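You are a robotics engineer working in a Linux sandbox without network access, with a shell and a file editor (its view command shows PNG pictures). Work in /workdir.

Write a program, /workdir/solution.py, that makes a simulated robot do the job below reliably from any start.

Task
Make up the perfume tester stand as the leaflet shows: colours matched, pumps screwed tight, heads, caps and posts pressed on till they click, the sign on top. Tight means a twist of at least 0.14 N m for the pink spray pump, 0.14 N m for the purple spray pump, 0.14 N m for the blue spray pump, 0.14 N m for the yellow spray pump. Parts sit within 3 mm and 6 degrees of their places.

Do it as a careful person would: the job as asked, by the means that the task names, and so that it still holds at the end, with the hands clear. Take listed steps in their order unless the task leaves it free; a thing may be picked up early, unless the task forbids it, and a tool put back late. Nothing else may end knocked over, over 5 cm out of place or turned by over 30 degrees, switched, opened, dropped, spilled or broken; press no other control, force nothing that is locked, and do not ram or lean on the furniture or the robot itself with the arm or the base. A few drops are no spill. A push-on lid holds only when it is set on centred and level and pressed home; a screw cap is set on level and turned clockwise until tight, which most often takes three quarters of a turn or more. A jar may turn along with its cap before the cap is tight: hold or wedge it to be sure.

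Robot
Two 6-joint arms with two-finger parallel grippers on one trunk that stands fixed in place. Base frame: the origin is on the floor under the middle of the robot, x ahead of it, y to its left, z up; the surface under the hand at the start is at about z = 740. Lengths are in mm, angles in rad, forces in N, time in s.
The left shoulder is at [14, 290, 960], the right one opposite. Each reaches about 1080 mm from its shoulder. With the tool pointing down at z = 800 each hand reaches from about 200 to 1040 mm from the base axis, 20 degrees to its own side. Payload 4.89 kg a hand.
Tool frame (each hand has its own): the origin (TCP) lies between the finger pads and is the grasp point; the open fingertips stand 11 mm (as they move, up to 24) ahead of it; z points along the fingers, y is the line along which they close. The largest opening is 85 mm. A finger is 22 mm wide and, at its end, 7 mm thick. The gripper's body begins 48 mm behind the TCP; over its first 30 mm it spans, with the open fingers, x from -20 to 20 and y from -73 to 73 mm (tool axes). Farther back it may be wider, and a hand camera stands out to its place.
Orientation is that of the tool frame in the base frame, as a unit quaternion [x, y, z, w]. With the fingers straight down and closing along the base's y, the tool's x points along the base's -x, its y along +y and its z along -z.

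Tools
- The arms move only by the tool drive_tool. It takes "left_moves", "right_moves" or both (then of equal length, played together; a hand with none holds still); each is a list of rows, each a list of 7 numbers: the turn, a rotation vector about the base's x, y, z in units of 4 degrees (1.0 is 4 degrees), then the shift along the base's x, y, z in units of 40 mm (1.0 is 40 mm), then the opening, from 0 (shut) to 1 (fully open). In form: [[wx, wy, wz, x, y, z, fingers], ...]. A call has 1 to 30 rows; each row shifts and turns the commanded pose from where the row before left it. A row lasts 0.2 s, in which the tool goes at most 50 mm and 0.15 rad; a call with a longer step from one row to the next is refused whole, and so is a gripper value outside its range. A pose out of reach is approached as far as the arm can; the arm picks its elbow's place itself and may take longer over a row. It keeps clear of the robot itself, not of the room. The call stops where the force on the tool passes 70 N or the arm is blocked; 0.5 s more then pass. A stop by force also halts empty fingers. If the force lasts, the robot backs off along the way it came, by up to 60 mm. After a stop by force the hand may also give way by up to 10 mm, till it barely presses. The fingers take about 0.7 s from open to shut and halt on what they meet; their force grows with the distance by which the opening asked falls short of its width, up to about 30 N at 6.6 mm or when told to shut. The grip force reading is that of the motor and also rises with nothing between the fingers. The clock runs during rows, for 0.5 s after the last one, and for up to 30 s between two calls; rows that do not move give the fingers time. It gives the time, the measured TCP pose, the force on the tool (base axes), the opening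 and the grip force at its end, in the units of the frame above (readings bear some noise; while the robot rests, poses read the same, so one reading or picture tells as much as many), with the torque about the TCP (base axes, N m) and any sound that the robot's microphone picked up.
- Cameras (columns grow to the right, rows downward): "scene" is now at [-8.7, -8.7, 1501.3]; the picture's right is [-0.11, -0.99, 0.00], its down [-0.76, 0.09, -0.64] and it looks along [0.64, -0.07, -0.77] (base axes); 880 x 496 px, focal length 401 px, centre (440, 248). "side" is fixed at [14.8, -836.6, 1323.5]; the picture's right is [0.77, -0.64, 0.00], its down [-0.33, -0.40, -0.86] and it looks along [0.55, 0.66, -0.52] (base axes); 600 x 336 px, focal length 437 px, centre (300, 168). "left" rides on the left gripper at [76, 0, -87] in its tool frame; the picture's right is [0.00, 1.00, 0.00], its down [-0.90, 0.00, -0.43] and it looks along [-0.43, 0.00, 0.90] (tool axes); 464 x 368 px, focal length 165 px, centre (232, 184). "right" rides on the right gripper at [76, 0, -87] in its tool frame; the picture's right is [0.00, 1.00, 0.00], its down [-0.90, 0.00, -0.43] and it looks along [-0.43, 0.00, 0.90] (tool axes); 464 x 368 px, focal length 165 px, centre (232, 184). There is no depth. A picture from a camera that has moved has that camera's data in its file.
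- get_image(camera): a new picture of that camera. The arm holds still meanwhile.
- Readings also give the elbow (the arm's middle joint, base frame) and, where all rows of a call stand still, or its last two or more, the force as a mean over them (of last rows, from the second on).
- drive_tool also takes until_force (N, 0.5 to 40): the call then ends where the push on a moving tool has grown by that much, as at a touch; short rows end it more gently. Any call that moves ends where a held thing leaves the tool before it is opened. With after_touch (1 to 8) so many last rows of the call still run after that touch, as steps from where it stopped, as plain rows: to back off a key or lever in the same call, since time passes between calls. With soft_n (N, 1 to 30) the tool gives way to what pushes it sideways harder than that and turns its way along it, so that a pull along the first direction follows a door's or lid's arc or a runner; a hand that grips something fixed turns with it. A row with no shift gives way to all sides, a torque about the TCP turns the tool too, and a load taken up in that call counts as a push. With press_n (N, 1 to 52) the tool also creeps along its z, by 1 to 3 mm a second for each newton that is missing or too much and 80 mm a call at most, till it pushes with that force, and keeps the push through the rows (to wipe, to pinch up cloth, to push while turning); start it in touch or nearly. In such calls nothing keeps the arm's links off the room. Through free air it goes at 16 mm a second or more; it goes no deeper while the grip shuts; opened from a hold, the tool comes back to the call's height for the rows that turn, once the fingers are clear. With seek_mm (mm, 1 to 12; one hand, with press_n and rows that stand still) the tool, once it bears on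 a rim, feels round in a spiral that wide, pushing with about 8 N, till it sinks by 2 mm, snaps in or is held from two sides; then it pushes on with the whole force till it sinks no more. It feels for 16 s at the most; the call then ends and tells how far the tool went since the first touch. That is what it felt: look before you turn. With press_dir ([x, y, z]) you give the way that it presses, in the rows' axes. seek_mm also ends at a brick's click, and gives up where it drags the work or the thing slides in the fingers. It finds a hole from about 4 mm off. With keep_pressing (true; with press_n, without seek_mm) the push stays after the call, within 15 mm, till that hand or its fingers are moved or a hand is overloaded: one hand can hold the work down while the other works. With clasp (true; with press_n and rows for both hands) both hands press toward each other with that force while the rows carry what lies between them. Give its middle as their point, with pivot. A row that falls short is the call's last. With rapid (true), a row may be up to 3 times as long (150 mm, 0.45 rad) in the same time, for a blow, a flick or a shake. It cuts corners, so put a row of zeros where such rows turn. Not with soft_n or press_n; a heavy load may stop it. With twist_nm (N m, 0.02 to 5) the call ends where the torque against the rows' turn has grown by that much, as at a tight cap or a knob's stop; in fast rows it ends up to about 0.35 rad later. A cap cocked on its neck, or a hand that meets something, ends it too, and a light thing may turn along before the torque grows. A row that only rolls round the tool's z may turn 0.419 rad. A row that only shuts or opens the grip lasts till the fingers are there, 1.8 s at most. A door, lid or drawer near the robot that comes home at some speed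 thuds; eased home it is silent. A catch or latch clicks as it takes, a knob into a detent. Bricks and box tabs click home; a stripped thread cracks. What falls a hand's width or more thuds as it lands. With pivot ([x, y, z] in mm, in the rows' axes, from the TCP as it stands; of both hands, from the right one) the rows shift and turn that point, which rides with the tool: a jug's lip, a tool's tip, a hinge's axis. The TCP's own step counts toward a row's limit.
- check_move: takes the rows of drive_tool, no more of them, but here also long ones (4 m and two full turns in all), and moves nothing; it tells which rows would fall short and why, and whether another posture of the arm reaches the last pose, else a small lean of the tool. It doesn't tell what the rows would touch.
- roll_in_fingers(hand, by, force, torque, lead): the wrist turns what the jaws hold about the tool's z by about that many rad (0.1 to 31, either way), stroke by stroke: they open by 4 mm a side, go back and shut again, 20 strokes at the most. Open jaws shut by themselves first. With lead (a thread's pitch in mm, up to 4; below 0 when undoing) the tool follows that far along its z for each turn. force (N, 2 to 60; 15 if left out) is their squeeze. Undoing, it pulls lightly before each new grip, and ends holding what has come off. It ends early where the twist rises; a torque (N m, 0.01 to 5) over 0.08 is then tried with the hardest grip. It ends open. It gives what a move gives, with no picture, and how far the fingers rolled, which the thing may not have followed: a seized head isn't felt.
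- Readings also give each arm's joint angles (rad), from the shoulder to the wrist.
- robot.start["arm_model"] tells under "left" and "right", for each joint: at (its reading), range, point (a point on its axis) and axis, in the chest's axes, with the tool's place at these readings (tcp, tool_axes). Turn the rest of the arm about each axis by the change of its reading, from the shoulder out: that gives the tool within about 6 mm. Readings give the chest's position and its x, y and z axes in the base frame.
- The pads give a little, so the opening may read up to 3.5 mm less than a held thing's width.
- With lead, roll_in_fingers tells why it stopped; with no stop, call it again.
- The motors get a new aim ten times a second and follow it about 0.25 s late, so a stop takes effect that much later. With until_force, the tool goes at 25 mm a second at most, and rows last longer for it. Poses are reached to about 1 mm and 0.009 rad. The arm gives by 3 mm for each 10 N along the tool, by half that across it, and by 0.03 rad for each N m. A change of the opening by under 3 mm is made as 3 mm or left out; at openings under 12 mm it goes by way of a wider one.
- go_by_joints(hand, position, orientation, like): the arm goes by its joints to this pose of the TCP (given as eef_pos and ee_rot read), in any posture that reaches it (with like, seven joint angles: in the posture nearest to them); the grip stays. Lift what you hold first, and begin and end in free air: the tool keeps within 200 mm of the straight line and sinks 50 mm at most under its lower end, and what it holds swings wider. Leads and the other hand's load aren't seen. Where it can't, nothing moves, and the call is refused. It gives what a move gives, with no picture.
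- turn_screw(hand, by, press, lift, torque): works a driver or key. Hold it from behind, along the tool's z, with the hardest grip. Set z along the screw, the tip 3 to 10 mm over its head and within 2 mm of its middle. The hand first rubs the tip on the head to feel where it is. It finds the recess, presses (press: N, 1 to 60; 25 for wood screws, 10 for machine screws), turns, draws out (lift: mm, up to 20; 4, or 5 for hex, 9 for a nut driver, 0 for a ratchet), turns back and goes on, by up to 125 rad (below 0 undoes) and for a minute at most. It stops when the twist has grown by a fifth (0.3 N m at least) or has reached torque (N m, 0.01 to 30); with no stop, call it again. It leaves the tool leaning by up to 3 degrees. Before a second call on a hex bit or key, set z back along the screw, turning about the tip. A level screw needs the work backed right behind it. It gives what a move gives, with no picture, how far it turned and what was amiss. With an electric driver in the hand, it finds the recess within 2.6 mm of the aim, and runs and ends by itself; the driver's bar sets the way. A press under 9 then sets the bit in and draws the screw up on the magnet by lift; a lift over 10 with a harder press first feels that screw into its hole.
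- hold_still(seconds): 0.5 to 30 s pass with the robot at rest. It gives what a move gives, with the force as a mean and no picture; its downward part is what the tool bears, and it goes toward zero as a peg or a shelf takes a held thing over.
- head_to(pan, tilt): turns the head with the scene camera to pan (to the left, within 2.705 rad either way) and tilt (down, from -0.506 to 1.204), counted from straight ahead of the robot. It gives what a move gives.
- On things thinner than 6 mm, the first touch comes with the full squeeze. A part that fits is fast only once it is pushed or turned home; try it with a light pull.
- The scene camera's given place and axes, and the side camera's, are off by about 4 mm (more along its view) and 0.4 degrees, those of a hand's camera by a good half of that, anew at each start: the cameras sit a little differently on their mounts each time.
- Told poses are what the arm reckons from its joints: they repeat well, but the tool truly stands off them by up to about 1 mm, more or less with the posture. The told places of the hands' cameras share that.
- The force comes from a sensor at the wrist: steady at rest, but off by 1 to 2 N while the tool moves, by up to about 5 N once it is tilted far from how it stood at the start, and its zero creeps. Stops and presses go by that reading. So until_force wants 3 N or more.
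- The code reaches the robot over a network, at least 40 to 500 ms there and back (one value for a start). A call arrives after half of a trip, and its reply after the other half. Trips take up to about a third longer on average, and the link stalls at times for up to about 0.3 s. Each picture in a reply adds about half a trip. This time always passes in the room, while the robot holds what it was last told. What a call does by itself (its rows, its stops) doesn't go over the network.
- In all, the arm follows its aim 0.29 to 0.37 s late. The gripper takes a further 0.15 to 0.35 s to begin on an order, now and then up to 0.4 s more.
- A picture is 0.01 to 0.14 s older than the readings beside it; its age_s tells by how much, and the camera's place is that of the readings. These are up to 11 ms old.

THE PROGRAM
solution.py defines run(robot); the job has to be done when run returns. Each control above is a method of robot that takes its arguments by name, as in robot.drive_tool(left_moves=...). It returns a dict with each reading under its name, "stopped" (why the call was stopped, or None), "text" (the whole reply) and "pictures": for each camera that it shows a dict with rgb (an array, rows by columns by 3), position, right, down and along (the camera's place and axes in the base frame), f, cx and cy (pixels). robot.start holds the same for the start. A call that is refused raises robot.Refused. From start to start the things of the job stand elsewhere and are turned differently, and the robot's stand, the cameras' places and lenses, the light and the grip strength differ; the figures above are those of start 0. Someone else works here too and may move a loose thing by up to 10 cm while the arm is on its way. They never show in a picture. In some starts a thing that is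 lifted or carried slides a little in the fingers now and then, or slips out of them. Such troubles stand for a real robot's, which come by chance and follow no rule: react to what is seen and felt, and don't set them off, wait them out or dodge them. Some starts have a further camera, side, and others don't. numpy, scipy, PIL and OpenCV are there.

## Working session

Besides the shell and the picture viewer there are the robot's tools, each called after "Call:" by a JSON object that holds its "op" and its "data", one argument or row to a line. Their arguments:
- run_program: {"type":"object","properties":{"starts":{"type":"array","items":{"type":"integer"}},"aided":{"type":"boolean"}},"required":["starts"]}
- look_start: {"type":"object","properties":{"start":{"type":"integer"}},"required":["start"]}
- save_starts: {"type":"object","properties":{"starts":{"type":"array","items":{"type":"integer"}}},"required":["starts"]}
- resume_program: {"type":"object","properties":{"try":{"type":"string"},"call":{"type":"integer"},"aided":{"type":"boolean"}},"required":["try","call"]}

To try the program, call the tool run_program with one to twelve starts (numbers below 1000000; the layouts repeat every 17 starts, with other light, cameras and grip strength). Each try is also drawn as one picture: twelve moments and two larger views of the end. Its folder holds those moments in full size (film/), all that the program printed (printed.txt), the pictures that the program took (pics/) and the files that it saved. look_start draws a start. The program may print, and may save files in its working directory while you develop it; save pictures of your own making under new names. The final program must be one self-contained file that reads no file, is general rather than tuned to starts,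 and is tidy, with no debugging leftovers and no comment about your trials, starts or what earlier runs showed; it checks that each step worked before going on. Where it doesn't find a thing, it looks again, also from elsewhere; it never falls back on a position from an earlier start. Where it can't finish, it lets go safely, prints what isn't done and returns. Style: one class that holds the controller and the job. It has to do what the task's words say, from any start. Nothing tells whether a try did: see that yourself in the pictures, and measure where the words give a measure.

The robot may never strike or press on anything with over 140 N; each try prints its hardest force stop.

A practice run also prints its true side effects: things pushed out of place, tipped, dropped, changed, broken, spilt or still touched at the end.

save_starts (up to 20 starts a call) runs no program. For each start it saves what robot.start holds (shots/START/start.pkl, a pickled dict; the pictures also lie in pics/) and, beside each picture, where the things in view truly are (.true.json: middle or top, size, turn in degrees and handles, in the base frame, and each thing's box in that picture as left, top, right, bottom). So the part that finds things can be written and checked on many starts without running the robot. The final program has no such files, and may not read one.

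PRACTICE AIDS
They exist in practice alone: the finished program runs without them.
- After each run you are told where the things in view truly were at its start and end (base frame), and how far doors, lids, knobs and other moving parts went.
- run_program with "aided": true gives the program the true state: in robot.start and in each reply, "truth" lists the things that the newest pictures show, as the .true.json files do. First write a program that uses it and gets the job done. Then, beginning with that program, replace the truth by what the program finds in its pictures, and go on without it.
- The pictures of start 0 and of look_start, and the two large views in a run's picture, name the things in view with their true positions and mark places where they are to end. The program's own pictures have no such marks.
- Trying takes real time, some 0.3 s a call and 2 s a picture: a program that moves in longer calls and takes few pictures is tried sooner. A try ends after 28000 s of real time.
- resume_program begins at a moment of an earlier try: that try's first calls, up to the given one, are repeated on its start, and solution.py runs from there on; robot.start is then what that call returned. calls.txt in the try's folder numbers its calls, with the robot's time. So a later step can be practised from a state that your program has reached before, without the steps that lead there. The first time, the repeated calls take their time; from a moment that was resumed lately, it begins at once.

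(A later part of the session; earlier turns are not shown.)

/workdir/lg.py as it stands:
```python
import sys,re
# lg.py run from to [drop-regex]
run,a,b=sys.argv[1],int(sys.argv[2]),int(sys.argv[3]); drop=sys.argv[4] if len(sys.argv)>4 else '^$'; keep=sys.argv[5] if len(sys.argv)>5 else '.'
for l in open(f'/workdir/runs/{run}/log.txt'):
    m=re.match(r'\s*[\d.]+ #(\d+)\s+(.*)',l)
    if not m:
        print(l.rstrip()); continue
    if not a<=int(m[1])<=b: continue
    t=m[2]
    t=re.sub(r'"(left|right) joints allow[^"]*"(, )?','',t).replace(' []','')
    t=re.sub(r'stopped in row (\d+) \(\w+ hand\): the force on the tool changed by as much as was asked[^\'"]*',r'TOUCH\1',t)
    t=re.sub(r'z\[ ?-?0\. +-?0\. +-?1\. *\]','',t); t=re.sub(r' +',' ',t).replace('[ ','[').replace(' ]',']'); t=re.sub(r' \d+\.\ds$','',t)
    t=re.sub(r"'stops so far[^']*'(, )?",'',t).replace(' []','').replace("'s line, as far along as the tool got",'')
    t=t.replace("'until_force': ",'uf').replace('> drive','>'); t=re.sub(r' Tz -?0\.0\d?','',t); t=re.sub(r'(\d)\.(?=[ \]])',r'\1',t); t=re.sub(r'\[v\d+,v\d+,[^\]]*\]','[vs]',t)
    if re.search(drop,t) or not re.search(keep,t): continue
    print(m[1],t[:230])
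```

Call:
{"op": "run_program", "data": {
  "starts": [183,185,186,188],
  "aided": true
}}

```text
start 183: the program ran to its end; ended at 1783 s after 562 calls; force stops 0; side effects: none; picture: runs/023_start183/film.png
truly, at the start (base frame, mm): tester stand middle [435.0, -109.0, 755.0], turned -90.0 degrees; pink perfume bottle middle [564.0, 24.0, 782.0], turned 86.0 degrees; purple perfume bottle middle [402.0, 120.0, 782.0], turned -159.0 degrees; blue perfume bottle middle [683.0, 214.0, 782.0], turned 92.0 degrees; yellow perfume bottle middle [734.0, 300.0, 782.0], turned -41.0 degrees; scent sign middle [723.0, -1.0, 765.0], turned 78.0 degrees; pink spray pump middle [580.0, -109.0, 755.0], turned 107.0 degrees; pink spray head middle [639.0, -163.0, 748.0], turned -57.0 degrees; pink dust cap middle [397.0, -363.0, 756.0], turned -121.0 degrees; purple spray pump middle [863.0, -423.0, 755.0], turned 97.0 degrees; purple spray head middle [838.0, -332.0, 748.0], turned -127.0 degrees; purple dust cap middle [597.0, -299.0, 756.0], turned -87.0 degrees; blue spray pump middle [757.0, -460.0, 755.0], turned -21.0 degrees; blue spray head middle [563.0, -183.0, 748.0], turned 161.0 degrees; blue dust cap middle [501.0, -396.0, 756.0], turned -5.0 degrees; yellow spray pump middle [763.0, -195.0, 755.0], turned -12.0 degrees
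truly, at the end (base frame, mm): tester stand middle [435.0, -109.0, 755.0], turned -90.0 degrees; pink perfume bottle middle [411.0, -4.0, 790.0], turned -180.0 degrees; purple perfume bottle middle [412.0, -74.0, 790.0], turned -179.0 degrees; blue perfume bottle middle [411.0, -144.0, 790.0], turned -90.0 degrees; yellow perfume bottle middle [411.0, -214.0, 790.0], turned -179.0 degrees; scent sign middle [723.0, -1.0, 765.0], turned 78.0 degrees; pink spray pump middle [411.0, -4.0, 809.0], turned 2.0 degrees; pink spray head middle [412.0, -4.0, 857.0], turned 47.0 degrees; pink dust cap middle [397.0, -363.0, 756.0], turned -121.0 degrees; purple spray pump middle [412.0, -74.0, 809.0], turned -15.0 degrees; purple spray head middle [690.0, -257.0, 748.0], turned 91.0 degrees; purple dust cap middle [597.0, -299.0, 756.0], turned -87.0 degrees; blue spray pump middle [411.0, -144.0, 809.0], turned -106.0 degrees; blue spray head middle [411.0, -144.0, 856.0], turned 31.0 degrees; blue dust cap middle [501.0, -396.0, 756.0], turned -5.0 degrees; yellow spray pump middle [411.0, -214.0, 809.0], turned -72.0 degrees
pink head: let go on purpose
purple head: let go on purpose
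blue head: let go on purpose
yellow head: let go on purpose
pink head: it may be the wrong way up
purple head: there is no way to take it
purple head: there is no way to take it
purple head: there is no way to take it
purple head: there is no way to take it
purple head: there is no way to take it
purple head: there is no way to take it
purple head: there is no way to take it
purple head: there is no way to take it
purple head: there is no way to take it
purple head: there is no way to take it
purple head: there is no way to take it
purple head: there is no way to take it
purple head: there is no way to take it
purple head: there is no way to take it
the hands: the arm doesn't get there
Not done: purple head, pink cap, purple cap, blue cap, yellow cap

start 185: the program ran to its end; ended at 2818 s after 1003 calls; force stops 0; side effects: none; picture: runs/023_start185/film.png
truly, at the start (base frame, mm): tester stand middle [537.0, -47.0, 755.0], turned -138.0 degrees; pink perfume bottle middle [496.0, 140.0, 782.0], turned 122.0 degrees; purple perfume bottle middle [569.0, 207.0, 782.0], turned -15.0 degrees; blue perfume bottle middle [405.0, 232.0, 782.0], turned 93.0 degrees; yellow perfume bottle middle [646.0, 404.0, 782.0], turned 141.0 degrees; scent sign middle [751.0, 38.0, 765.0], turned 103.0 degrees; pink spray pump middle [618.0, -313.0, 755.0], turned 115.0 degrees; pink spray head middle [422.0, -284.0, 748.0], turned 137.0 degrees; pink dust cap middle [594.0, -402.0, 756.0], turned -81.0 degrees; purple spray pump middle [498.0, -360.0, 755.0], turned 136.0 degrees; purple spray head middle [411.0, -491.0, 748.0], turned -42.0 degrees; purple dust cap middle [550.0, -474.0, 756.0], turned -2.0 degrees; blue spray pump middle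 [827.0, -444.0, 755.0], turned -146.0 degrees; blue spray head middle [401.0, -325.0, 748.0], turned -66.0 degrees; blue dust cap middle [517.0, -252.0, 756.0], turned -63.0 degrees; yellow spray pump middle [744.0, -328.0, 755.0], turned 175.0 degrees
truly, at the end (base frame, mm): tester stand middle [538.0, -47.0, 755.0], turned -138.0 degrees; pink perfume bottle middle [600.0, 40.0, 790.0], turned 133.0 degrees; purple perfume bottle middle [548.0, -6.0, 790.0], turned 43.0 degrees; blue perfume bottle middle [495.0, -53.0, 790.0], turned 134.0 degrees; yellow perfume bottle middle [444.0, -100.0, 790.0], turned 42.0 degrees; scent sign middle [751.0, 38.0, 765.0], turned 103.0 degrees; pink spray pump middle [600.0, 40.0, 809.0], turned -177.0 degrees; pink spray head middle [530.0, 299.0, 748.0], turned 41.0 degrees; pink dust cap middle [594.0, -402.0, 756.0], turned -81.0 degrees; purple spray pump middle [548.0, -6.0, 809.0], turned -45.0 degrees; purple spray head middle [548.0, -6.0, 856.0], turned -48.0 degrees; purple dust cap middle [548.0, -6.0, 855.0], turned 54.0 degrees; blue spray pump middle [495.0, -53.0, 809.0], turned -40.0 degrees; blue spray head middle [495.0, -53.0, 856.0], turned -33.0 degrees; blue dust cap middle [495.0, -53.0, 855.0], turned -120.0 degrees; yellow spray pump middle [444.0, -100.0, 809.0], turned -71.0 degrees
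yellow pump: it doesn't go in
yellow pump: it doesn't go in
yellow pump: it has moved
pink head: let go on purpose
purple head: let go on purpose
yellow head: let go on purpose
blue head: let go on purpose
pink head: it may be the wrong way up
pink head: the pump isn't there
pink pump: it isn't found
yellow head: it may be the wrong way up
purple head: the arm doesn't get there
purple head: the arm doesn't get there
purple head: the arm doesn't get there
purple head: it sits askew in the fingers
purple cap: let go on purpose
blue cap: let go on purpose
yellow cap: let go on purpose
yellow cap: it doesn't go in
yellow cap: it may be the wrong way up
The stand is made up.

start 186: the program ran to its end; ended at 2510 s after 806 calls; force stops 0; side effects: scent head yellow on the floor; picture: runs/023_start186/film.png
truly, at the start (base frame, mm): tester stand middle [678.0, 11.0, 755.0], turned 176.0 degrees; pink perfume bottle middle [567.0, 391.0, 782.0], turned -90.0 degrees; purple perfume bottle middle [925.0, 137.0, 782.0], turned -112.0 degrees; blue perfume bottle middle [703.0, 500.0, 782.0], turned -144.0 degrees; yellow perfume bottle middle [640.0, 325.0, 782.0], turned -32.0 degrees; scent sign middle [872.0, -26.0, 765.0], turned 92.0 degrees; pink spray pump middle [927.0, -371.0, 755.0], turned 39.0 degrees; pink spray head middle [635.0, -424.0, 748.0], turned 137.0 degrees; pink dust cap middle [840.0, -460.0, 756.0], turned 152.0 degrees; purple spray pump middle [870.0, -252.0, 755.0], turned -77.0 degrees; purple spray head middle [626.0, -306.0, 748.0], turned -134.0 degrees; purple dust cap middle [925.0, -168.0, 756.0], turned -34.0 degrees; blue spray pump middle [666.0, -221.0, 755.0], turned -100.0 degrees; blue dust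 cap middle [706.0, -316.0, 756.0], turned 84.0 degrees; yellow spray pump middle [594.0, -218.0, 755.0], turned -104.0 degrees; yellow spray head middle [764.0, -149.0, 748.0], turned 73.0 degrees
truly, at the end (base frame, mm): tester stand middle [678.0, 11.0, 755.0], turned 176.0 degrees; pink perfume bottle middle [785.0, 27.0, 790.0], turned -93.0 degrees; purple perfume bottle middle [714.0, 32.0, 790.0], turned -94.0 degrees; blue perfume bottle middle [645.0, 37.0, 790.0], turned 177.0 degrees; yellow perfume bottle middle [574.0, 42.0, 790.0], turned -4.0 degrees; scent sign middle [872.0, -26.0, 765.0], turned 92.0 degrees; pink spray pump middle [785.0, 27.0, 809.0], turned -70.0 degrees; pink spray head middle [785.0, 27.0, 856.0], turned -113.0 degrees; pink dust cap middle [840.0, -460.0, 756.0], turned 152.0 degrees; purple spray pump middle [714.0, 32.0, 809.0], turned 106.0 degrees; purple spray head middle [714.0, 32.0, 856.0], turned 129.0 degrees; purple dust cap middle [925.0, -168.0, 756.0], turned -34.0 degrees; blue spray pump middle [645.0, 37.0, 809.0], turned -89.0 degrees; blue dust cap middle [706.0, -316.0, 756.0], turned 84.0 degrees; yellow spray pump middle [574.0, 42.0, 809.0], turned -123.0 degrees; yellow dust cap middle [636.0, -364.0, 756.0], turned -175.0 degrees
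purple head: let go on purpose
blue head: let go on purpose
yellow head: let go on purpose
pink head: let go on purpose
blue head: it isn't fast yet
blue head: it has moved
purple head: it may be the wrong way up
yellow head: it may be the wrong way up
yellow head: it has moved
yellow head: it isn't on its seat
yellow head: it isn't found
blue head: there is no way to take it
blue head: there is no way to take it
blue head: there is no way to take it
blue head: there is no way to take it
blue head: there is no way to take it
Not done: blue head, pink cap, purple cap, blue cap

start 188: the program ran to its end; ended at 1898 s after 737 calls; force stops 0; side effects: scent head purple on the floor; scent head blue on the floor; picture: runs/023_start188/film.png
truly, at the start (base frame, mm): tester stand middle [621.0, 43.0, 755.0], turned -90.0 degrees; pink perfume bottle middle [746.0, 243.0, 782.0], turned -89.0 degrees; purple perfume bottle middle [475.0, 251.0, 782.0], turned -101.0 degrees; blue perfume bottle middle [557.0, 465.0, 782.0], turned 142.0 degrees; yellow perfume bottle middle [681.0, 489.0, 782.0], turned 73.0 degrees; scent sign middle [760.0, 26.0, 765.0], turned 99.0 degrees; pink spray pump middle [481.0, -172.0, 755.0], turned -33.0 degrees; pink spray head middle [650.0, -192.0, 748.0], turned 75.0 degrees; pink dust cap middle [868.0, -293.0, 756.0], turned 19.0 degrees; purple spray pump middle [711.0, -294.0, 793.0], turned 105.0 degrees; purple spray head middle [494.0, 26.0, 748.0], turned 145.0 degrees; purple dust cap middle [470.0, -299.0, 756.0], turned 163.0 degrees; blue spray pump middle [547.0, -483.0, 755.0], turned -9.0 degrees; blue spray head middle [519.0, -52.0, 748.0], turned -45.0 degrees; blue dust cap middle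 [587.0, -272.0, 756.0], turned 22.0 degrees; yellow spray pump middle [628.0, -353.0, 755.0], turned -79.0 degrees
truly, at the end (base frame, mm): tester stand middle [621.0, 43.0, 755.0], turned -90.0 degrees; pink perfume bottle middle [596.0, 148.0, 790.0], turned -179.0 degrees; purple perfume bottle middle [597.0, 78.0, 790.0], turned -179.0 degrees; blue perfume bottle middle [597.0, 8.0, 790.0], turned 92.0 degrees; yellow perfume bottle middle [597.0, -62.0, 790.0], turned 1.0 degrees; scent sign middle [760.0, 26.0, 765.0], turned 99.0 degrees; pink spray pump middle [596.0, 148.0, 810.0], turned -41.0 degrees; pink spray head middle [596.0, 148.0, 857.0], turned 104.0 degrees; pink dust cap middle [596.0, 148.0, 856.0], turned 58.0 degrees; purple spray pump middle [597.0, 78.0, 810.0], turned -118.0 degrees; purple spray head middle [339.0, 215.0, 8.0], turned -128.0 degrees; purple dust cap middle [470.0, -299.0, 756.0], turned 163.0 degrees; blue spray pump middle [597.0, 8.0, 809.0], turned -175.0 degrees; blue spray head middle [-72.0, 631.0, 8.0], turned -49.0 degrees; blue dust cap middle [587.0, -272.0, 756.0], turned 22.0 degrees; yellow spray pump middle [597.0, -62.0, 809.0], turned -175.0 degrees
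purple head: let go on purpose
yellow head: let go on purpose
blue head: let go on purpose
blue head: it isn't found
pink head: let go on purpose
purple head: it isn't fast yet
purple head: it may be the wrong way up
purple head: it has moved
purple head: it isn't found
pink cap: let go on purpose
yellow cap: let go on purpose
The stand is made up.
```

```bash
cd /workdir; for s in 183 185 186 188; do echo == $s; cat runs/023_start$s/drops.txt; done; python lg.py 023_start185 0 2000 '^$' 'advance|!! (insert|fetch|set_down|park|locate|release|press|shove)|DROP' | grep -v "let go on" | cut -c1-170 | sed -n 5,75p
```

```text
== 183
pink head guess reversed
pink head pace 15 at 9 [ 603. -115.  773.] low 25 inland 235 up 1.00 -> [ 528. -120.  748.] moved 75 z [-1.    0.04 -0.  ] 
purple head pace 26 at 11 [ 756. -203.  789.] low 41 inland 243 up 1.00 -> [ 688. -257.  746.] moved 87 z [ 0.01 -0.09  1.  ] 
blue head pace 26 at 19 [ 451. -150.  887.] low 138 inland 83 up 1.00 -> [ 448. -151.  778.] moved 3 z [ 0. -0.  1.] 
yellow head pace 26 at 10 [ 461. -233.  879.] low 131 inland 92 up 1.00 -> [ 458. -231.  778.] moved 3 z [ 0. -0.  1.] 
== 185
pink head guess reversed
pink head pace 26 at 22 [648. -81. 803.] low 55 inland 262 up 1.00 -> [ 682. -130.  749.] moved 60 z [-0.75  0.66 -0.06] 
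purple head pace 26 at 21 [ 574. -163.  803.] low 55 inland 185 up 1.00 -> [ 584. -220.  748.] moved 58 z [ 0. -0. -1.] 
yellow head guess reversed
yellow head pace 15 at 6 [ 714. -161.  790.] low 42 inland 276 up 1.00 -> [ 755. -242.  749.] moved 90 z [-0.19 -0.97 -0.11] 
blue head pace 15 at 17 [ 496. -204.  806.] low 56 inland 106 up 0.96 -> [ 456. -230.  748.] moved 48 z [-0.  0.  1.] 
blue head to the wall [15. 30.  0.]
blue head guess reversed
pink pump NOT FOUND it isn't found
purple cap pace 26 at 18 [ 589. -197.  795.] low 39 inland 200 up 1.00 -> [ 589. -203.  756.] moved 5 z [-0.  0.  1.] 
blue cap pace 26 at 15 [496. -53. 910.] low 154 inland 110 up 1.00 -> [496. -53. 857.] moved 1 z [-0. -0.  1.] mounted
yellow cap pace 26 at 23 [ 444. -100.  910.] low 154 inland 58 up 1.00 -> [ 474. -133.  788.] moved 45 z [ 0.   -0.02  1.  ] 
== 186
purple head guess reversed
purple head pace 15 at 9 [ 654. -229.  773.] low 25 inland 84 up 1.00 -> [ 620. -151.  748.] moved 85 z [ 0.72 -0.69 -0.  ] 
blue head pace 26 at 37 [633.  22. 887.] low 139 inland 102 up 1.00 -> [600. -15. 780.] moved 50 z [ 0.02 -0.07  1.  ] 
yellow head guess reversed
yellow head pace 26 at 21 [585.  24. 911.] low 163 inland 54 up 1.00 -> [581. -25. 779.] moved 49 z [-0.22 -0.97 -0.07] 
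pink head pace 15 at 40 [767. -23. 883.] low 135 inland 238 up 1.00 -> [768. -20. 778.] moved 3 z [-0. -0.  1.] 
yellow head NOT FOUND it isn't found
blue head guess reversed
== 188
purple head pace 15 at 5 [514.  37. 824.] low 76 inland 66 up 1.00 -> [414.  -9. 748.] moved 109 z [0. 0. 1.] 
yellow head pace 26 at 6 [ 589. -160.  773.] low 25 inland 145 up 1.00 -> [ 592. -161.  748.] moved 4 z [ 0. -0.  1.] 
yellow head to the wall [-1. 52.  0.]
blue head pace 15 at 17 [589.   3. 911.] low 163 inland 143 up 1.00 NOT FOUND it isn't found
pink head pace 15 at 50 [595. 148. 911.] low 163 inland 144 up 1.00 -> [561. 106. 778.] moved 55 z [ 0. -0.  1.] 
purple head NOT FOUND it isn't found
pink cap pace 15 at 60 [595. 148. 910.] low 154 inland 144 up 1.00 -> [595. 148. 857.] moved 1 z [0. 0. 1.] mounted
yellow cap pace 15 at 1 [ 799. -193.  786.] low 30 inland 134 up 1.00 -> [ 796. -192.  756.] moved 3 z [0. 0. 1.] 
138 advance blue pump plan(blue pump right cost=6.7 w=29.4 lean=-60 at=[797.3 -464.42 767.58]z[0.42 0.27 -0.87]y-147.5)
172 advance purple pump plan(purple pump right cost=6.3 w=29.4 lean=-60 at=[472.78 -336.33 767.58]z[0.37 -0.33 -0.87]y138.2)
203 advance yellow pump plan(yellow pump right cost=6.3 w=29.4 lean=-60 at=[744.01 -325.71 767.58]z[-0.5 0 -0.87]y-0.4)
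220 !! insert RuntimeError("it doesn't go in")
220 !! advance RuntimeError("it doesn't go in")
221 advance yellow pump None
227 !! insert RuntimeError("it doesn't go in")
227 !! advance RuntimeError("it doesn't go in")
228 advance yellow pump None
236 advance yellow pump plan(yellow pump right cost=6.4 w=29.4 lean=-45 at=[822.68 -387.88 766.92]z[0.11 0.65 -0.75]y-99.3)
238 !! fetch RuntimeError('it has moved')
238 !! advance RuntimeError('it has moved')
239 advance yellow pump None
257 advance yellow pump plan(yellow pump right cost=8.9 w=29.4 lean=-45 at=[833.66 -353.8 766.92]z[-0.11 -0.65 -0.75]y80.7)
289 advance pink pump plan(pink pump right RELAY cost=15.1 w=24.5 lean=90 at=[595.22 -298.9 779.71]z[0.46 0.2 -0.87]y24.0)
308 advance pink pump plan(pink pump right cost=5.8 w=29.4 lean=-45 at=[787.68 -425.95 766.92]z[-0.12 0.65 -0.75]y-79.5)
343 advance pink head plan(pink head right cost=3.7 w=15.8 lean=-0 at=[422.87 -285.1 767.35]y-91.5)
356 advance pink head None
374 DROP pink head guess reversed
374 DROP pink head pace 26 at 22 [648 -81 803] low 55 inland 262 up 1.00 -> [682 -130 749] moved 60 z [-0.75 0.66 -0.06] 
374 advance purple head plan(purple head right cost=2.8 w=15.8 lean=-0 at=[412.21 -490.73 767.35]y-132.2)
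389 advance purple head None
407 DROP purple head pace 26 at 21 [574 -163 803] low 55 inland 185 up 1.00 -> [584 -220 748] moved 58 z [0 -0 -1] 
407 advance yellow head plan(yellow head right cost=2.8 w=15.8 lean=-0 at=[777.49 -144.5 767.35]y73.8)
420 advance yellow head None
438 DROP yellow head guess reversed
438 DROP yellow head pace 15 at 6 [714 -161 790] low 42 inland 276 up 1.00 -> [755 -242 749] moved 90 z [-0.19 -0.97 -0.11] 
438 advance blue head plan(blue head right cost=4.8 w=15.8 lean=-15 at=[402.38 -322.21 769.31]z[0.02 -0.26 -0.97]y-86.6)
452 advance blue head None
470 DROP blue head pace 15 at 17 [496 -204 806] low 56 inland 106 up 0.96 -> [456 -230 748] moved 48 z [-0 0 1] 
470 DROP blue head to the wall [15 30 0]
475 advance blue head None
492 DROP blue head guess reversed
492 advance pink head plan(pink head right cost=20.1 w=15.8 lean=-75 at=[678.1 -125.81 768.67]z[0.22 -0.23 -0.95]y138.6)
516 !! insert RuntimeError('it may be the wrong way up')
516 !! advance RuntimeError('it may be the wrong way up')
517 advance pink head None
525 advance pink head plan(pink head left cost=20.8 w=15.8 lean=-75 at=[506.37 213.72 767.96]z[0.07 -0.25 -0.97]y105.0)
540 !! insert RuntimeError("the pump isn't there")
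540 !! advance RuntimeError("the pump isn't there")
541 advance pink pump None
549 advance pink pump None
630 !! locate RuntimeError("it isn't found")
630 DROP pink pump NOT FOUND it isn't found
630 !! advance RuntimeError("it isn't found")
631 advance yellow head plan(yellow head right cost=22.9 w=15.8 lean=-75 at=[753.56 -248.9 768.5]z[0.08 0.36 -0.93]y-101.2)
657 !! insert RuntimeError('it may be the wrong way up')
657 !! advance RuntimeError('it may be the wrong way up')
658 advance yellow head None
666 advance yellow head plan(yellow head left cost=20.4 w=15.8 lean=-75 at=[555.11 184.2 767.96]z[-0.12 -0.23 -0.97]y61.4)
693 advance blue head plan(blue head left RELAY cost=23.1 w=15.8 lean=90 at=[467.15 -206.58 765.67]y-117.9)
713 advance blue head plan(blue head left cost=19.9 w=15.8 lean=-75 at=[779.77 337.8 767.96]z[-0.23 -0.12 -0.97]y28.7)
743 advance purple head plan(purple head right RELAY cost=23.9 w=15.8 lean=-120 at=[593.89 -207.47 763.77]z[-0.54 -0.68 -0.5]y51.8)
744 !! park RuntimeError("the arm doesn't get there")
744 !! fetch RuntimeError("the arm doesn't get there")
744 !! advance RuntimeError("the arm doesn't get there")
745 !! release RuntimeError("the arm doesn't get there")
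746 !! release RuntimeError("the arm doesn't get there")
746 advance purple head plan(purple head right RELAY cost=27.3 w=15.8 lean=-120 at=[593.89 -207.47 763.77]z[-0.54 -0.68 -0.5]y51.8)
747 !! park RuntimeError("the arm doesn't get there")
747 !! fetch RuntimeError("the arm doesn't get there")
747 !! advance RuntimeError("the arm doesn't get there")
748 !! release RuntimeError("the arm doesn't get there")
749 !! release RuntimeError("the arm doesn't get there")
749 advance purple head plan(purple head right RELAY cost=26.3 w=15.8 lean=-120 at=[596.73 -210.39 763.77]z[-0.69 -0.52 -0.5]y36.8)
750 !! park RuntimeError("the arm doesn't get there")
750 !! fetch RuntimeError("the arm doesn't get there")
750 !! advance RuntimeError("the arm doesn't get there")
751 !! release RuntimeError("the arm doesn't get there")
752 !! release RuntimeError("the arm doesn't get there")
752 advance purple head plan(purple head left RELAY cost=30.2 w=15.8 lean=-120 at=[593.89 -207.47 763.77]z[-0.54 -0.68 -0.5]y51.8)
```

```bash
cd /workdir && python lg.py 023_start185 203 238 | cut -c1-200; echo; python lg.py 023_start185 738 756 | cut -c1-330
```

```text
203 look 61
203 best_fit the stand [v61] sup 0.85 col 0.66 d[0.03 0.07 -0] r[-0 0 0.03]
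203 below purple bottle sup 0.88
203 sight_seat purple pump [0.15 -0.51 0]
203 best_fit purple pump [v61] sup 0.60 col 0.28 d[-0.1 0.18 -0.87] r[-0 -0 -0]
203 inspect purple pump True h -0.87
203 advance yellow pump plan(yellow pump right cost=6.3 w=29.4 lean=-60 at=[744.01 -325.71 767.58]z[-0.5 0 -0.87]y-0.4)
203 fetch plan(yellow pump right cost=6.3 w=29.4 lean=-60 at=[744.01 -325.71 767.58]z[-0.5 0 -0.87]y-0.4)
204 > r 14 [794.8, -325.9, 854.6] F [-0.2, 1.6, 0.4] Tz 0.11 w 38.0 0.1
205 look 62
205 best_fit yellow pump [v62] sup 0.53 col 0.50 d[-2.59 0.16 0] r[-0 -0 -3.59]
205 measure pink pump [v62] [2.50,2.50,0,0,0,0.05] -> 0.77 d[-0.88 -1.05 0] r[0 0 0.89] [612.74 -303.8 754.59]z[-0.4 0.92 0]y113.6
205 sight yellow pump right -> True
206 > r 3 {uf5} [786.4, -329.7, 845.4] F [0.0, 1.7, 0.3] w 38.0 0.0
207 > r 13 {uf5} [756.5, -329.0, 793.9] F [-0.2, 0.8, 0.2] w 38.0 0.1
208 look 63
208 best_fit yellow pump [v63] sup 0.57 col 0.48 d[0.16 -0.12 0] r[-0 -0 -2.42]
208 measure pink pump [v63] [2.50,2.50,0,0,0,0.05] -> 0.77 d[0.71 -0.4 -0] r[-0 -0 0.37] [613.45 -304.2 754.59]z[-0.41 0.91 0]y114.0
208 sight yellow pump right -> True
209 > r 3 {uf5} [754.0, -330.1, 789.5] F [-0.5, 1.0, -0.4] w 38.0 0.1
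210 > r 6 {uf5} [743.8, -329.0, 772.0] F [-0.4, 1.6, 0.3] w 38.0 0.0
211 > r 4 {uf5} [741.4, -328.5, 768.0] F [0.2, 0.6, 0.3] w 38.0 0.1
212 > r 2 [741.4, -328.4, 767.9] F [-0.1, 1.0, 0.6] w 29.1 36.8
213 look 64
213 best_fit yellow pump [v64] sup 0.43 col 0.49 d[-0.06 -0.08 0.04] r[-0 0 -0.01]
214 > r 3 [741.4, -328.3, 797.5] F [-0.1, 1.7, -0.2] w 29.1 36.4
214 insert right [444.05 -99.78 820]y116.9
215 > r 29 [449.3, -112.7, 936.0] F [-0.3, 1.9, 0.0] w 29.1 36.9
216 look 65
216 best_fit yellow pump [v65] sup 0.41 col 0.75 d[-0.1 -0.03 -0.35] r[0.01 0 -0]
216 best_fit the stand [v65] sup 0.66 col 0.25 d[0.3 0.26 0] r[0 -0 -0.03]
216 below yellow bottle sup 0.80
216 sight_seat yellow pump [0.35 -0.06 -0]
217 > r 2 [449.5, -111.6, 925.9] F [-0.2, 1.7, 0.5] w 29.1 36.6
218 look 66
218 best_fit yellow pump [v66] sup 0.40 col 0.75 d[-0.15 -0.05 -0.33] r[0.01 0.01 -0]
218 best_fit the stand [v66] sup 0.66 col 0.29 d[0.16 0 0] r[0 -0 0]
218 below yellow bottle sup 0.82
218 sight_seat yellow pump [0.21 -0.07 -0]
219 > r 3 {uf4} [450.3, -111.8, 922.3] F [-0.4, 1.7, 0.7] w 29.1 36.5
220 > r 17 {uf4} [450.5, -111.5, 866.5] F [-0.5, 1.8, 0.6] w 28.8 36.4 ["TOUCH17"]
220 lower right [444.69 -99.55 820]y116.9 -> 20.55
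220 !! insert RuntimeError("it doesn't go in")
220 !! advance RuntimeError("it doesn't go in")
220 recover 
221 > r 3 [450.5, -111.5, 866.5] F [-0.6, 1.6, 0.2] w 28.8 36.4
221 advance yellow pump None
221 insert right [444.48 -99.48 820]y116.9
222 > r 12 [450.2, -111.8, 936.2] F [-1.2, 1.4, 0.0] w 28.8 36.8
223 look 67
223 best_fit yellow pump [v67] sup 0.40 col 0.74 d[-0.15 -0.05 -0.22] r[-0 0.01 -0]
223 best_fit the stand [v67] sup 0.66 col 0.24 d[0.09 0.13 0] r[0 -0 0]
223 below yellow bottle sup 0.82
223 sight_seat yellow pump [0.36 -0.12 -0]
224 > r 2 [450.2, -111.5, 926.1] F [-0.4, 1.8, 0.4] w 28.8 37.1
225 look 68
225 best_fit yellow pump [v68] sup 0.39 col 0.77 d[-0.09 -0.02 -0.22] r[0 0.01 -0]
225 best_fit the stand [v68] sup 0.69 col 0.31 d[0.19 0.06 0] r[0 -0 -0.02]
225 below yellow bottle sup 0.78
225 sight_seat yellow pump [0.26 0.04 -0]
226 > r 2 {uf4} [450.1, -110.6, 922.0] F [-0.5, 1.8, 0.2] w 28.8 36.7
227 > r 17 {uf4} [450.7, -111.3, 866.1] F [-0.7, 1.9, 1.7] w 28.8 36.7 ["TOUCH17"]
227 lower right [445 -99.2 820]y116.9 -> 20.19
227 !! insert RuntimeError("it doesn't go in")
227 !! advance RuntimeError("it doesn't go in")
227 recover 
228 > r 3 [450.6, -111.1, 866.2] F [-0.5, 2.4, 0.5] Tz 0.1 w 28.8 36.9
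228 advance yellow pump None
228 set_down right
229 > r 30 [816.4, -277.3, 797.7] F [-0.8, 1.3, -0.5] w 28.8 36.8
230 > r 11 [823.2, -384.5, 829.7] F [0.0, 1.1, -0.4] w 28.8 37.0
231 look 69
231 best_fit yellow pump [v69] sup 0.32 col 0.31 d[-0.19 -0.03 0.06] r[0.01 -0 0]
232 > r 1 {uf4} [823.3, -384.3, 819.5] F [-0.1, 0.9, 0.0] w 28.8 36.4
233 > r 9 {uf4} [823.4, -384.4, 779.4] F [-0.2, 0.6, -0.6] w 28.8 36.6
234 > r 15 {uf4} [823.5, -384.4, 769.4] F [0.4, 1.3, -0.1] w 28.8 36.8 ["TOUCH10"]
234 release right
235 > r 2 [823.4, -384.4, 769.5] F [0.0, 1.0, -0.4] w 38.0 0.1
236 > r 4 [819.8, -404.3, 809.1] F [0.1, 0.9, -1.1] w 38.0 0.1
236 advance yellow pump plan(yellow pump right cost=6.4 w=29.4 lean=-45 at=[822.68 -387.88 766.92]z[0.11 0.65 -0.75]y-99.3)
236 fetch plan(yellow pump right cost=6.4 w=29.4 lean=-45 at=[822.68 -387.88 766.92]z[0.11 0.65 -0.75]y-99.3)
237 > r 7 [812.0, -452.9, 841.6] F [-0.5, 1.0, -0.1] w 38.0 0.0
238 look 70
238 best_fit yellow pump [v70] sup 0.24 col 0.06 d[0.72 0.27 -0] r[0 0 1.1]
238 sight yellow pump right -> False
238 !! fetch RuntimeError('it has moved')
238 !! advance RuntimeError('it has moved')
238 recover 
238 release right

738 > l 3 [483.1, -38.3, 868.8] F [-1.3, 2.0, 25.4] w 15.2 36.6
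739 > l 3 [483.1, -38.0, 865.0] F [-1.3, 0.2, 23.3] w 15.2 36.9 ['heard: snap']
740 > l 1 [484.0, -38.2, 865.8] F [-0.9, -0.6, 2.9] w 15.2 36.3
740 push left 7.37 30 -> True
740 release left
741 > l 2 [484.0, -38.2, 865.9] F [-0.2, -0.1, 1.1] w 24.0 0.0
742 > l 4 [454.8, -6.5, 877.2] F [-0.3, 0.0, 0.9] w 24.0 0.1
743 look 217
743 best_fit the stand [v217] sup 0.73 col 0.28 d[0.24 -0.1 0] r[0 -0 -0.04]
743 below blue pump sup 0.82
743 sight_seat blue head [-0.34 -0.11 0]
743 best_fit blue head [v217] sup 0.86 col 0.56 d[0.06 0.01 -0.36] r[-0 0 0]
743 inspect blue head True h -0.36
743 advance purple head plan(purple head right RELAY cost=23.9 w=15.8 lean=-120 at=[593.89 -207.47 763.77]z[-0.54 -0.68 -0.5]y51.8)
743 fetch plan(purple head right RELAY cost=23.9 w=15.8 lean=-120 at=[593.89 -207.47 763.77]z[-0.54 -0.68 -0.5]y51.8)
743 park left
744 > l 19 [413.1, 197.4, 944.9] F [-0.3, 1.1, 0.6] Tz -0.11 w 24.0 0.0 ["left hand out of reach, approached as far as the arm can: row 7 (row 7: the arm would meet the robot's body; short by 25.0 mm and 0.07 rad)",]
744 !! park RuntimeError("the arm doesn't get there")
744 !! fetch RuntimeError("the arm doesn't get there")
744 !! advance RuntimeError("the arm doesn't get there")
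744 recover 
744 release left
745 > l 5 [413.2, 197.4, 944.9] F [-0.2, 0.9, 1.0] Tz -0.1 w 24.0 0.0 ["left hand out of reach, approached as far as the arm can: row 1 (row 1: the arm would meet the robot's body; short by 11.0 mm and 0.0 rad)",]
745 !! release RuntimeError("the arm doesn't get there")
745 !! recover RuntimeError("the arm doesn't get there")
745 recover 
745 release left
746 > l 5 [413.2, 197.4, 944.8] F [-0.2, 0.9, 0.9] Tz -0.11 w 24.0 0.1 ["left hand out of reach, approached as far as the arm can: row 1 (row 1: the arm would meet the robot's body; short by 11.0 mm and 0.0 rad)",]
746 !! release RuntimeError("the arm doesn't get there")
746 !! recover RuntimeError("the arm doesn't get there")
746 advance purple head plan(purple head right RELAY cost=27.3 w=15.8 lean=-120 at=[593.89 -207.47 763.77]z[-0.54 -0.68 -0.5]y51.8)
746 fetch plan(purple head right RELAY cost=27.3 w=15.8 lean=-120 at=[593.89 -207.47 763.77]z[-0.54 -0.68 -0.5]y51.8)
746 park left
747 > l 13 [413.3, 198.2, 944.6] F [-0.4, 0.7, 0.7] w 24.0 0.1 ["left hand out of reach, approached as far as the arm can: row 2 (row 2: the arm would meet the robot's body; short by 40.0 mm and 0.122 rad)",]
747 !! park RuntimeError("the arm doesn't get there")
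747 !! fetch RuntimeError("the arm doesn't get there")
747 !! advance RuntimeError("the arm doesn't get there")
747 recover 
747 release left
748 > l 5 [413.3, 198.2, 944.6] F [-0.2, 0.7, 0.7] w 24.0 0.0 ["left hand out of reach, approached as far as the arm can: row 1 (row 1: the arm would meet the robot's body; short by 11.0 mm and 0.0 rad)",]
748 !! release RuntimeError("the arm doesn't get there")
748 !! recover RuntimeError("the arm doesn't get there")
748 recover 
748 release left
749 > l 5 [413.3, 198.2, 944.6] F [-0.3, 0.4, 0.9] w 24.0 0.1 ["left hand out of reach, approached as far as the arm can: row 1 (row 1: the arm would meet the robot's body; short by 11.0 mm and 0.0 rad)",]
749 !! release RuntimeError("the arm doesn't get there")
749 !! recover RuntimeError("the arm doesn't get there")
749 advance purple head plan(purple head right RELAY cost=26.3 w=15.8 lean=-120 at=[596.73 -210.39 763.77]z[-0.69 -0.52 -0.5]y36.8)
749 fetch plan(purple head right RELAY cost=26.3 w=15.8 lean=-120 at=[596.73 -210.39 763.77]z[-0.69 -0.52 -0.5]y36.8)
749 park left
750 > l 13 [413.3, 198.2, 944.6] F [-0.2, 0.7, 1.0] w 24.0 0.3 ["left hand out of reach, approached as far as the arm can: row 2 (row 2: the arm would meet the robot's body; short by 41.0 mm and 0.14 rad)",]
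750 !! park RuntimeError("the arm doesn't get there")
750 !! fetch RuntimeError("the arm doesn't get there")
750 !! advance RuntimeError("the arm doesn't get there")
750 recover 
750 release left
751 > l 5 [413.3, 198.2, 944.6] F [-0.1, 0.7, 1.0] w 24.0 0.2 ["left hand out of reach, approached as far as the arm can: row 1 (row 1: the arm would meet the robot's body; short by 11.0 mm and 0.0 rad)",]
751 !! release RuntimeError("the arm doesn't get there")
751 !! recover RuntimeError("the arm doesn't get there")
751 recover 
751 release left
752 > l 5 [413.3, 198.2, 944.6] F [-0.1, 0.5, 1.0] w 24.0 0.0 ["left hand out of reach, approached as far as the arm can: row 1 (row 1: the arm would meet the robot's body; short by 11.0 mm and 0.0 rad)",]
752 !! release RuntimeError("the arm doesn't get there")
752 !! recover RuntimeError("the arm doesn't get there")
752 advance purple head plan(purple head left RELAY cost=30.2 w=15.8 lean=-120 at=[593.89 -207.47 763.77]z[-0.54 -0.68 -0.5]y51.8)
752 fetch plan(purple head left RELAY cost=30.2 w=15.8 lean=-120 at=[593.89 -207.47 763.77]z[-0.54 -0.68 -0.5]y51.8)
753 > l 24 [680.9, -149.1, 784.6] F [0.9, -1.9, -0.2] Tz -0.24 w 24.0 0.0
754 > l 2 [647.4, -139.4, 813.8] F [1.4, -1.7, -0.5] Tz -0.3 w 24.0 0.0
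755 look 218
755 best_fit purple head [v218] sup 0.71 col 0.78 d[-0.56 -0.73 0] r[-0 -0 0.02]
755 sight purple head left -> True
756 > l 3 {uf5} [641.7, -146.7, 808.1] F [1.2, -1.5, -0.3] Tz -0.25 w 24.0 0.0
```

```bash
cd /workdir && n=$(grep -n "advance purple head" runs/023_start188/log.txt | cut -c1-150); echo "$n"; a=$(grep -m1 "wrong way" runs/023_start188/log.txt | sed 's/.*#\([0-9]*\).*/\1/'); python lg.py 023_start188 $((a-42)) $((a+14)) 'look|below|sight_seat|best_fit the stand' | cut -c1-190
```

```text
515: 899.7 #265 advance purple head plan(purple head right cost=3.4 w=15.8 lean=-0 at=[492.33  26.73 767.35]z[ 0. -0. -1.]y-60.6)
541: 926.2 #278 advance purple head None
816:1312.0 #450 advance purple head plan(purple head left cost=5.4 w=15.8 lean=-0 at=[414.34  -8.5  767.35]z[-0. -0. -1.]y-58.1)
891:1390.0 #495 advance purple head plan(purple head left cost=7.7 w=15.8 lean=-0 at=[595.94  78.29 882.99]z[-0. -0. -1.]y-14.2)
939:1433.6 #522 advance purple head None
1055:1562.9 #584 advance purple head plan(purple head left RELAY cost=21.6 w=15.8 lean=150 at=[589.51  88.09 876.53]z[ 0.26 -0.43 -0.87]y-59.1)
1066:1598.9 #587 advance purple head None
479 > l 5 [595.2, 77.8, 937.8] F [0.1, -0.4, -0.1] w 0.0 29.5
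480 best_fit purple head [v147] sup 0.75 col 0.24 d[-1.27 1.93 11.05] r[-0.13 0.04 -0]
480 inspect purple head True h 11.05
481 > l 2 [595.3, 78.1, 928.0] F [-0.4, -0.4, 1.1] w 0.0 29.9
482 > l 5 {uf5} [596.6, 77.6, 902.9] F [0.2, 0.2, 1.6] w 0.0 29.8
483 > l 20 {uf5} [596.6, 77.5, 894.7] F [-0.4, -0.8, 2.7] w 0.0 26.9 ["TOUCH11"]
484 > l 3 [596.8, 77.4, 894.7] F [-0.9, -0.2, 8.2] w 0.0 26.2
485 > l 3 [596.8, 77.4, 894.6] F [-2.0, 0.4, 14.6] w 0.0 26.9
486 > l 3 [596.8, 77.3, 894.6] F [-2.6, 1.4, 20.2] w 0.0 26.3
487 > l 3 [597.3, 77.2, 894.3] F [-3.1, 2.2, 27.3] w 0.0 27.5
488 > l 3 [597.3, 77.1, 894.3] F [-4.2, 2.8, 33.7] w 0.0 27.0
489 > l 3 [597.6, 77.0, 894.3] F [-4.9, 2.9, 40.0] w 0.0 27.5
490 > l 3 [597.3, 77.0, 894.2] F [-5.5, 1.8, 45.7] w 0.0 26.3
491 > l 3 [597.8, 76.9, 894.2] F [-7.3, 2.5, 52.5] w 0.0 27.2
492 > l 1 [596.8, 77.6, 895.0] F [0.4, -0.5, 2.4] w 0.0 27.0
492 push left 8 50 -> False
493 > l 5 [595.7, 78.1, 939.3] F [0.1, -0.2, 0.2] w 0.0 29.4
493 !! advance RuntimeError("it isn't fast yet")
493 recover 
493 release left
494 > l 2 [595.7, 78.1, 939.3] F [0.1, 0.0, 0.5] w 10.1 0.0
495 > l 5 [596.0, 78.1, 984.3] F [0.0, -0.8, 0.6] w 10.1 0.1
495 advance purple head plan(purple head left cost=7.7 w=15.8 lean=-0 at=[595.94 78.29 882.99]y-14.2)
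495 fetch plan(purple head left cost=7.7 w=15.8 lean=-0 at=[595.94 78.29 882.99]y-14.2)
496 > l 11 [595.8, 78.0, 982.2] F [0.2, 0.4, 0.9] w 24.1 0.1
497 best_fit purple head [v148] sup 0.77 col -0.04 d[0.13 0.25 0] r[-0 0 0.01]
497 sight purple head left -> True
498 > l 3 {uf5} [596.6, 77.8, 972.2] F [0.2, 0.1, 1.5] w 24.1 0.1
499 > l 14 {uf5} [596.9, 77.5, 911.7] F [-0.1, -1.0, 1.1] w 24.1 0.0
500 best_fit purple head [v149] sup 0.81 col 0.29 d[-0.3 -0.37 0] r[0 0 0.07]
500 sight purple head left -> True
501 > l 2 {uf5} [595.5, 77.7, 907.1] F [0.3, -0.2, 0.6] w 24.1 0.0
502 > l 6 {uf5} [595.9, 77.7, 886.9] F [-0.6, -0.1, 1.0] w 24.1 0.1
503 > l 4 {uf5} [595.7, 77.6, 881.9] F [0.6, -0.3, 1.4] w 24.1 0.1
504 > l 2 [595.7, 77.6, 882.0] F [0.3, -0.6, 1.4] w 15.7 37.0
505 best_fit purple head [v150] sup 0.58 col 0.40 d[-0.16 0.03 -0.08] r[-0 -0 -0]
506 > l 3 [595.5, 78.0, 912.4] F [0.4, -0.4, -0.2] w 15.7 36.5
506 insert left [595.94 78.29 848]y-104.2
507 > l 16 [595.1, 77.5, 929.4] F [-0.2, 0.1, 0.6] w 15.7 36.7
508 best_fit purple head [v151] sup 0.71 col 0.37 d[-0 -0 -0.11] r[-0.01 -0 -0]
509 > l 2 [595.1, 77.7, 919.4] F [-0.4, 0.0, 0.7] w 15.7 36.7
510 best_fit purple head [v152] sup 0.70 col 0.43 d[0.06 -0.06 -0.03] r[-0.01 -0 0]
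511 > l 3 {uf4} [596.0, 78.4, 915.0] F [0.0, -0.6, 0.8] w 15.7 36.7
512 > l 8 {uf4} [596.1, 78.1, 887.0] F [0.1, -0.4, 0.8] w 15.7 36.5
513 > l 11 {uf4} [596.1, 78.1, 882.1] F [-0.6, -0.4, 1.8] w 15.7 36.7 ["TOUCH8"]
513 lower left [595.87 78.35 848]y-104.2 -> 7.67
514 > l 3 [596.3, 78.0, 882.1] F [-1.4, 0.1, 7.9] w 15.7 36.5
515 > l 3 [596.4, 78.0, 882.1] F [-2.4, 0.9, 14.7] w 15.7 36.7
516 > l 3 [596.3, 77.9, 882.0] F [-4.4, 1.7, 21.1] w 15.7 36.5
517 > l 3 [596.4, 77.8, 881.6] F [-6.0, 2.4, 26.6] w 15.7 37.0
518 > l 3 [596.1, 77.6, 878.3] F [-3.7, 1.6, 26.3] w 15.1 36.0
519 > l 3 [596.2, 77.9, 875.9] F [-3.3, -0.4, 26.6] w 15.1 36.6
520 > l 3 [596.4, 77.7, 872.9] F [-3.1, -0.4, 26.4] w 15.1 36.7
521 > l 1 [595.4, 78.6, 873.5] F [-0.5, -1.0, 1.7] w 15.1 36.9
521 push left 8.67 30 -> False
521 !! insert RuntimeError('it may be the wrong way up')
521 !! advance RuntimeError('it may be the wrong way up')
521 recover 
522 > l 3 [595.5, 78.6, 873.5] F [-0.5, -1.1, 1.4] w 15.1 36.4
522 advance purple head None
522 set_down left
523 > l 17 [595.7, 77.4, 932.4] F [-0.4, -0.6, 0.5] w 15.1 36.7
524 best_fit purple head [v153] sup 0.72 col 0.57 d[-0.18 0.03 -0.27] r[0 -0.02 0]
525 > l 1 {uf4} [595.5, 77.4, 922.9] F [0.2, -0.7, 0.3] w 15.1 36.9
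526 > l 8 {uf4} [595.8, 77.0, 883.7] F [-0.2, 0.2, 0.8] w 15.1 36.8
527 > l 15 {uf4} [596.0, 76.9, 872.8] F [-0.7, -0.2, 1.6] w 15.1 36.6 ["TOUCH11"]
527 release left
528 > l 2 [595.9, 76.9, 872.9] F [-0.7, -0.2, 0.7] w 23.5 0.1
529 > l 4 [595.8, 76.8, 917.5] F [-0.1, 0.1, 0.5] w 23.5 0.0 ['heard: thud']
529 advance yellow head plan(yellow head right cost=8.7 w=15.8 lean=-0 at=[578.92 -136.07 767.35]y113.9)
529 fetch plan(yellow head right cost=8.7 w=15.8 lean=-0 at=[578.92 -136.07 767.35]y113.9)
529 park left
530 > l 17 [330.0, 600.3, 1079.0] F [-0.1, -0.4, 0.5] w 23.5 0.0
531 > r 22 [579.5, -136.4, 867.7] F [0.1, -1.1, 0.0] w 24.1 0.0
532 best_fit yellow head [v154] sup 0.70 col 0.77 d[-0.15 0.29 -0] r[0 0 -0.01]
532 sight yellow head right -> True
533 > r 3 {uf5} [579.5, -136.8, 857.7] F [0.4, -0.8, 0.1] w 24.1 0.0
534 > r 14 {uf5} [579.2, -136.6, 798.1] F [0.2, -0.8, 0.1] w 24.1 0.1
535 best_fit yellow head [v155] sup 0.84 col 0.85 d[0.21 -0.09 -0] r[0 0 -0.02]
535 sight yellow head right -> True
```

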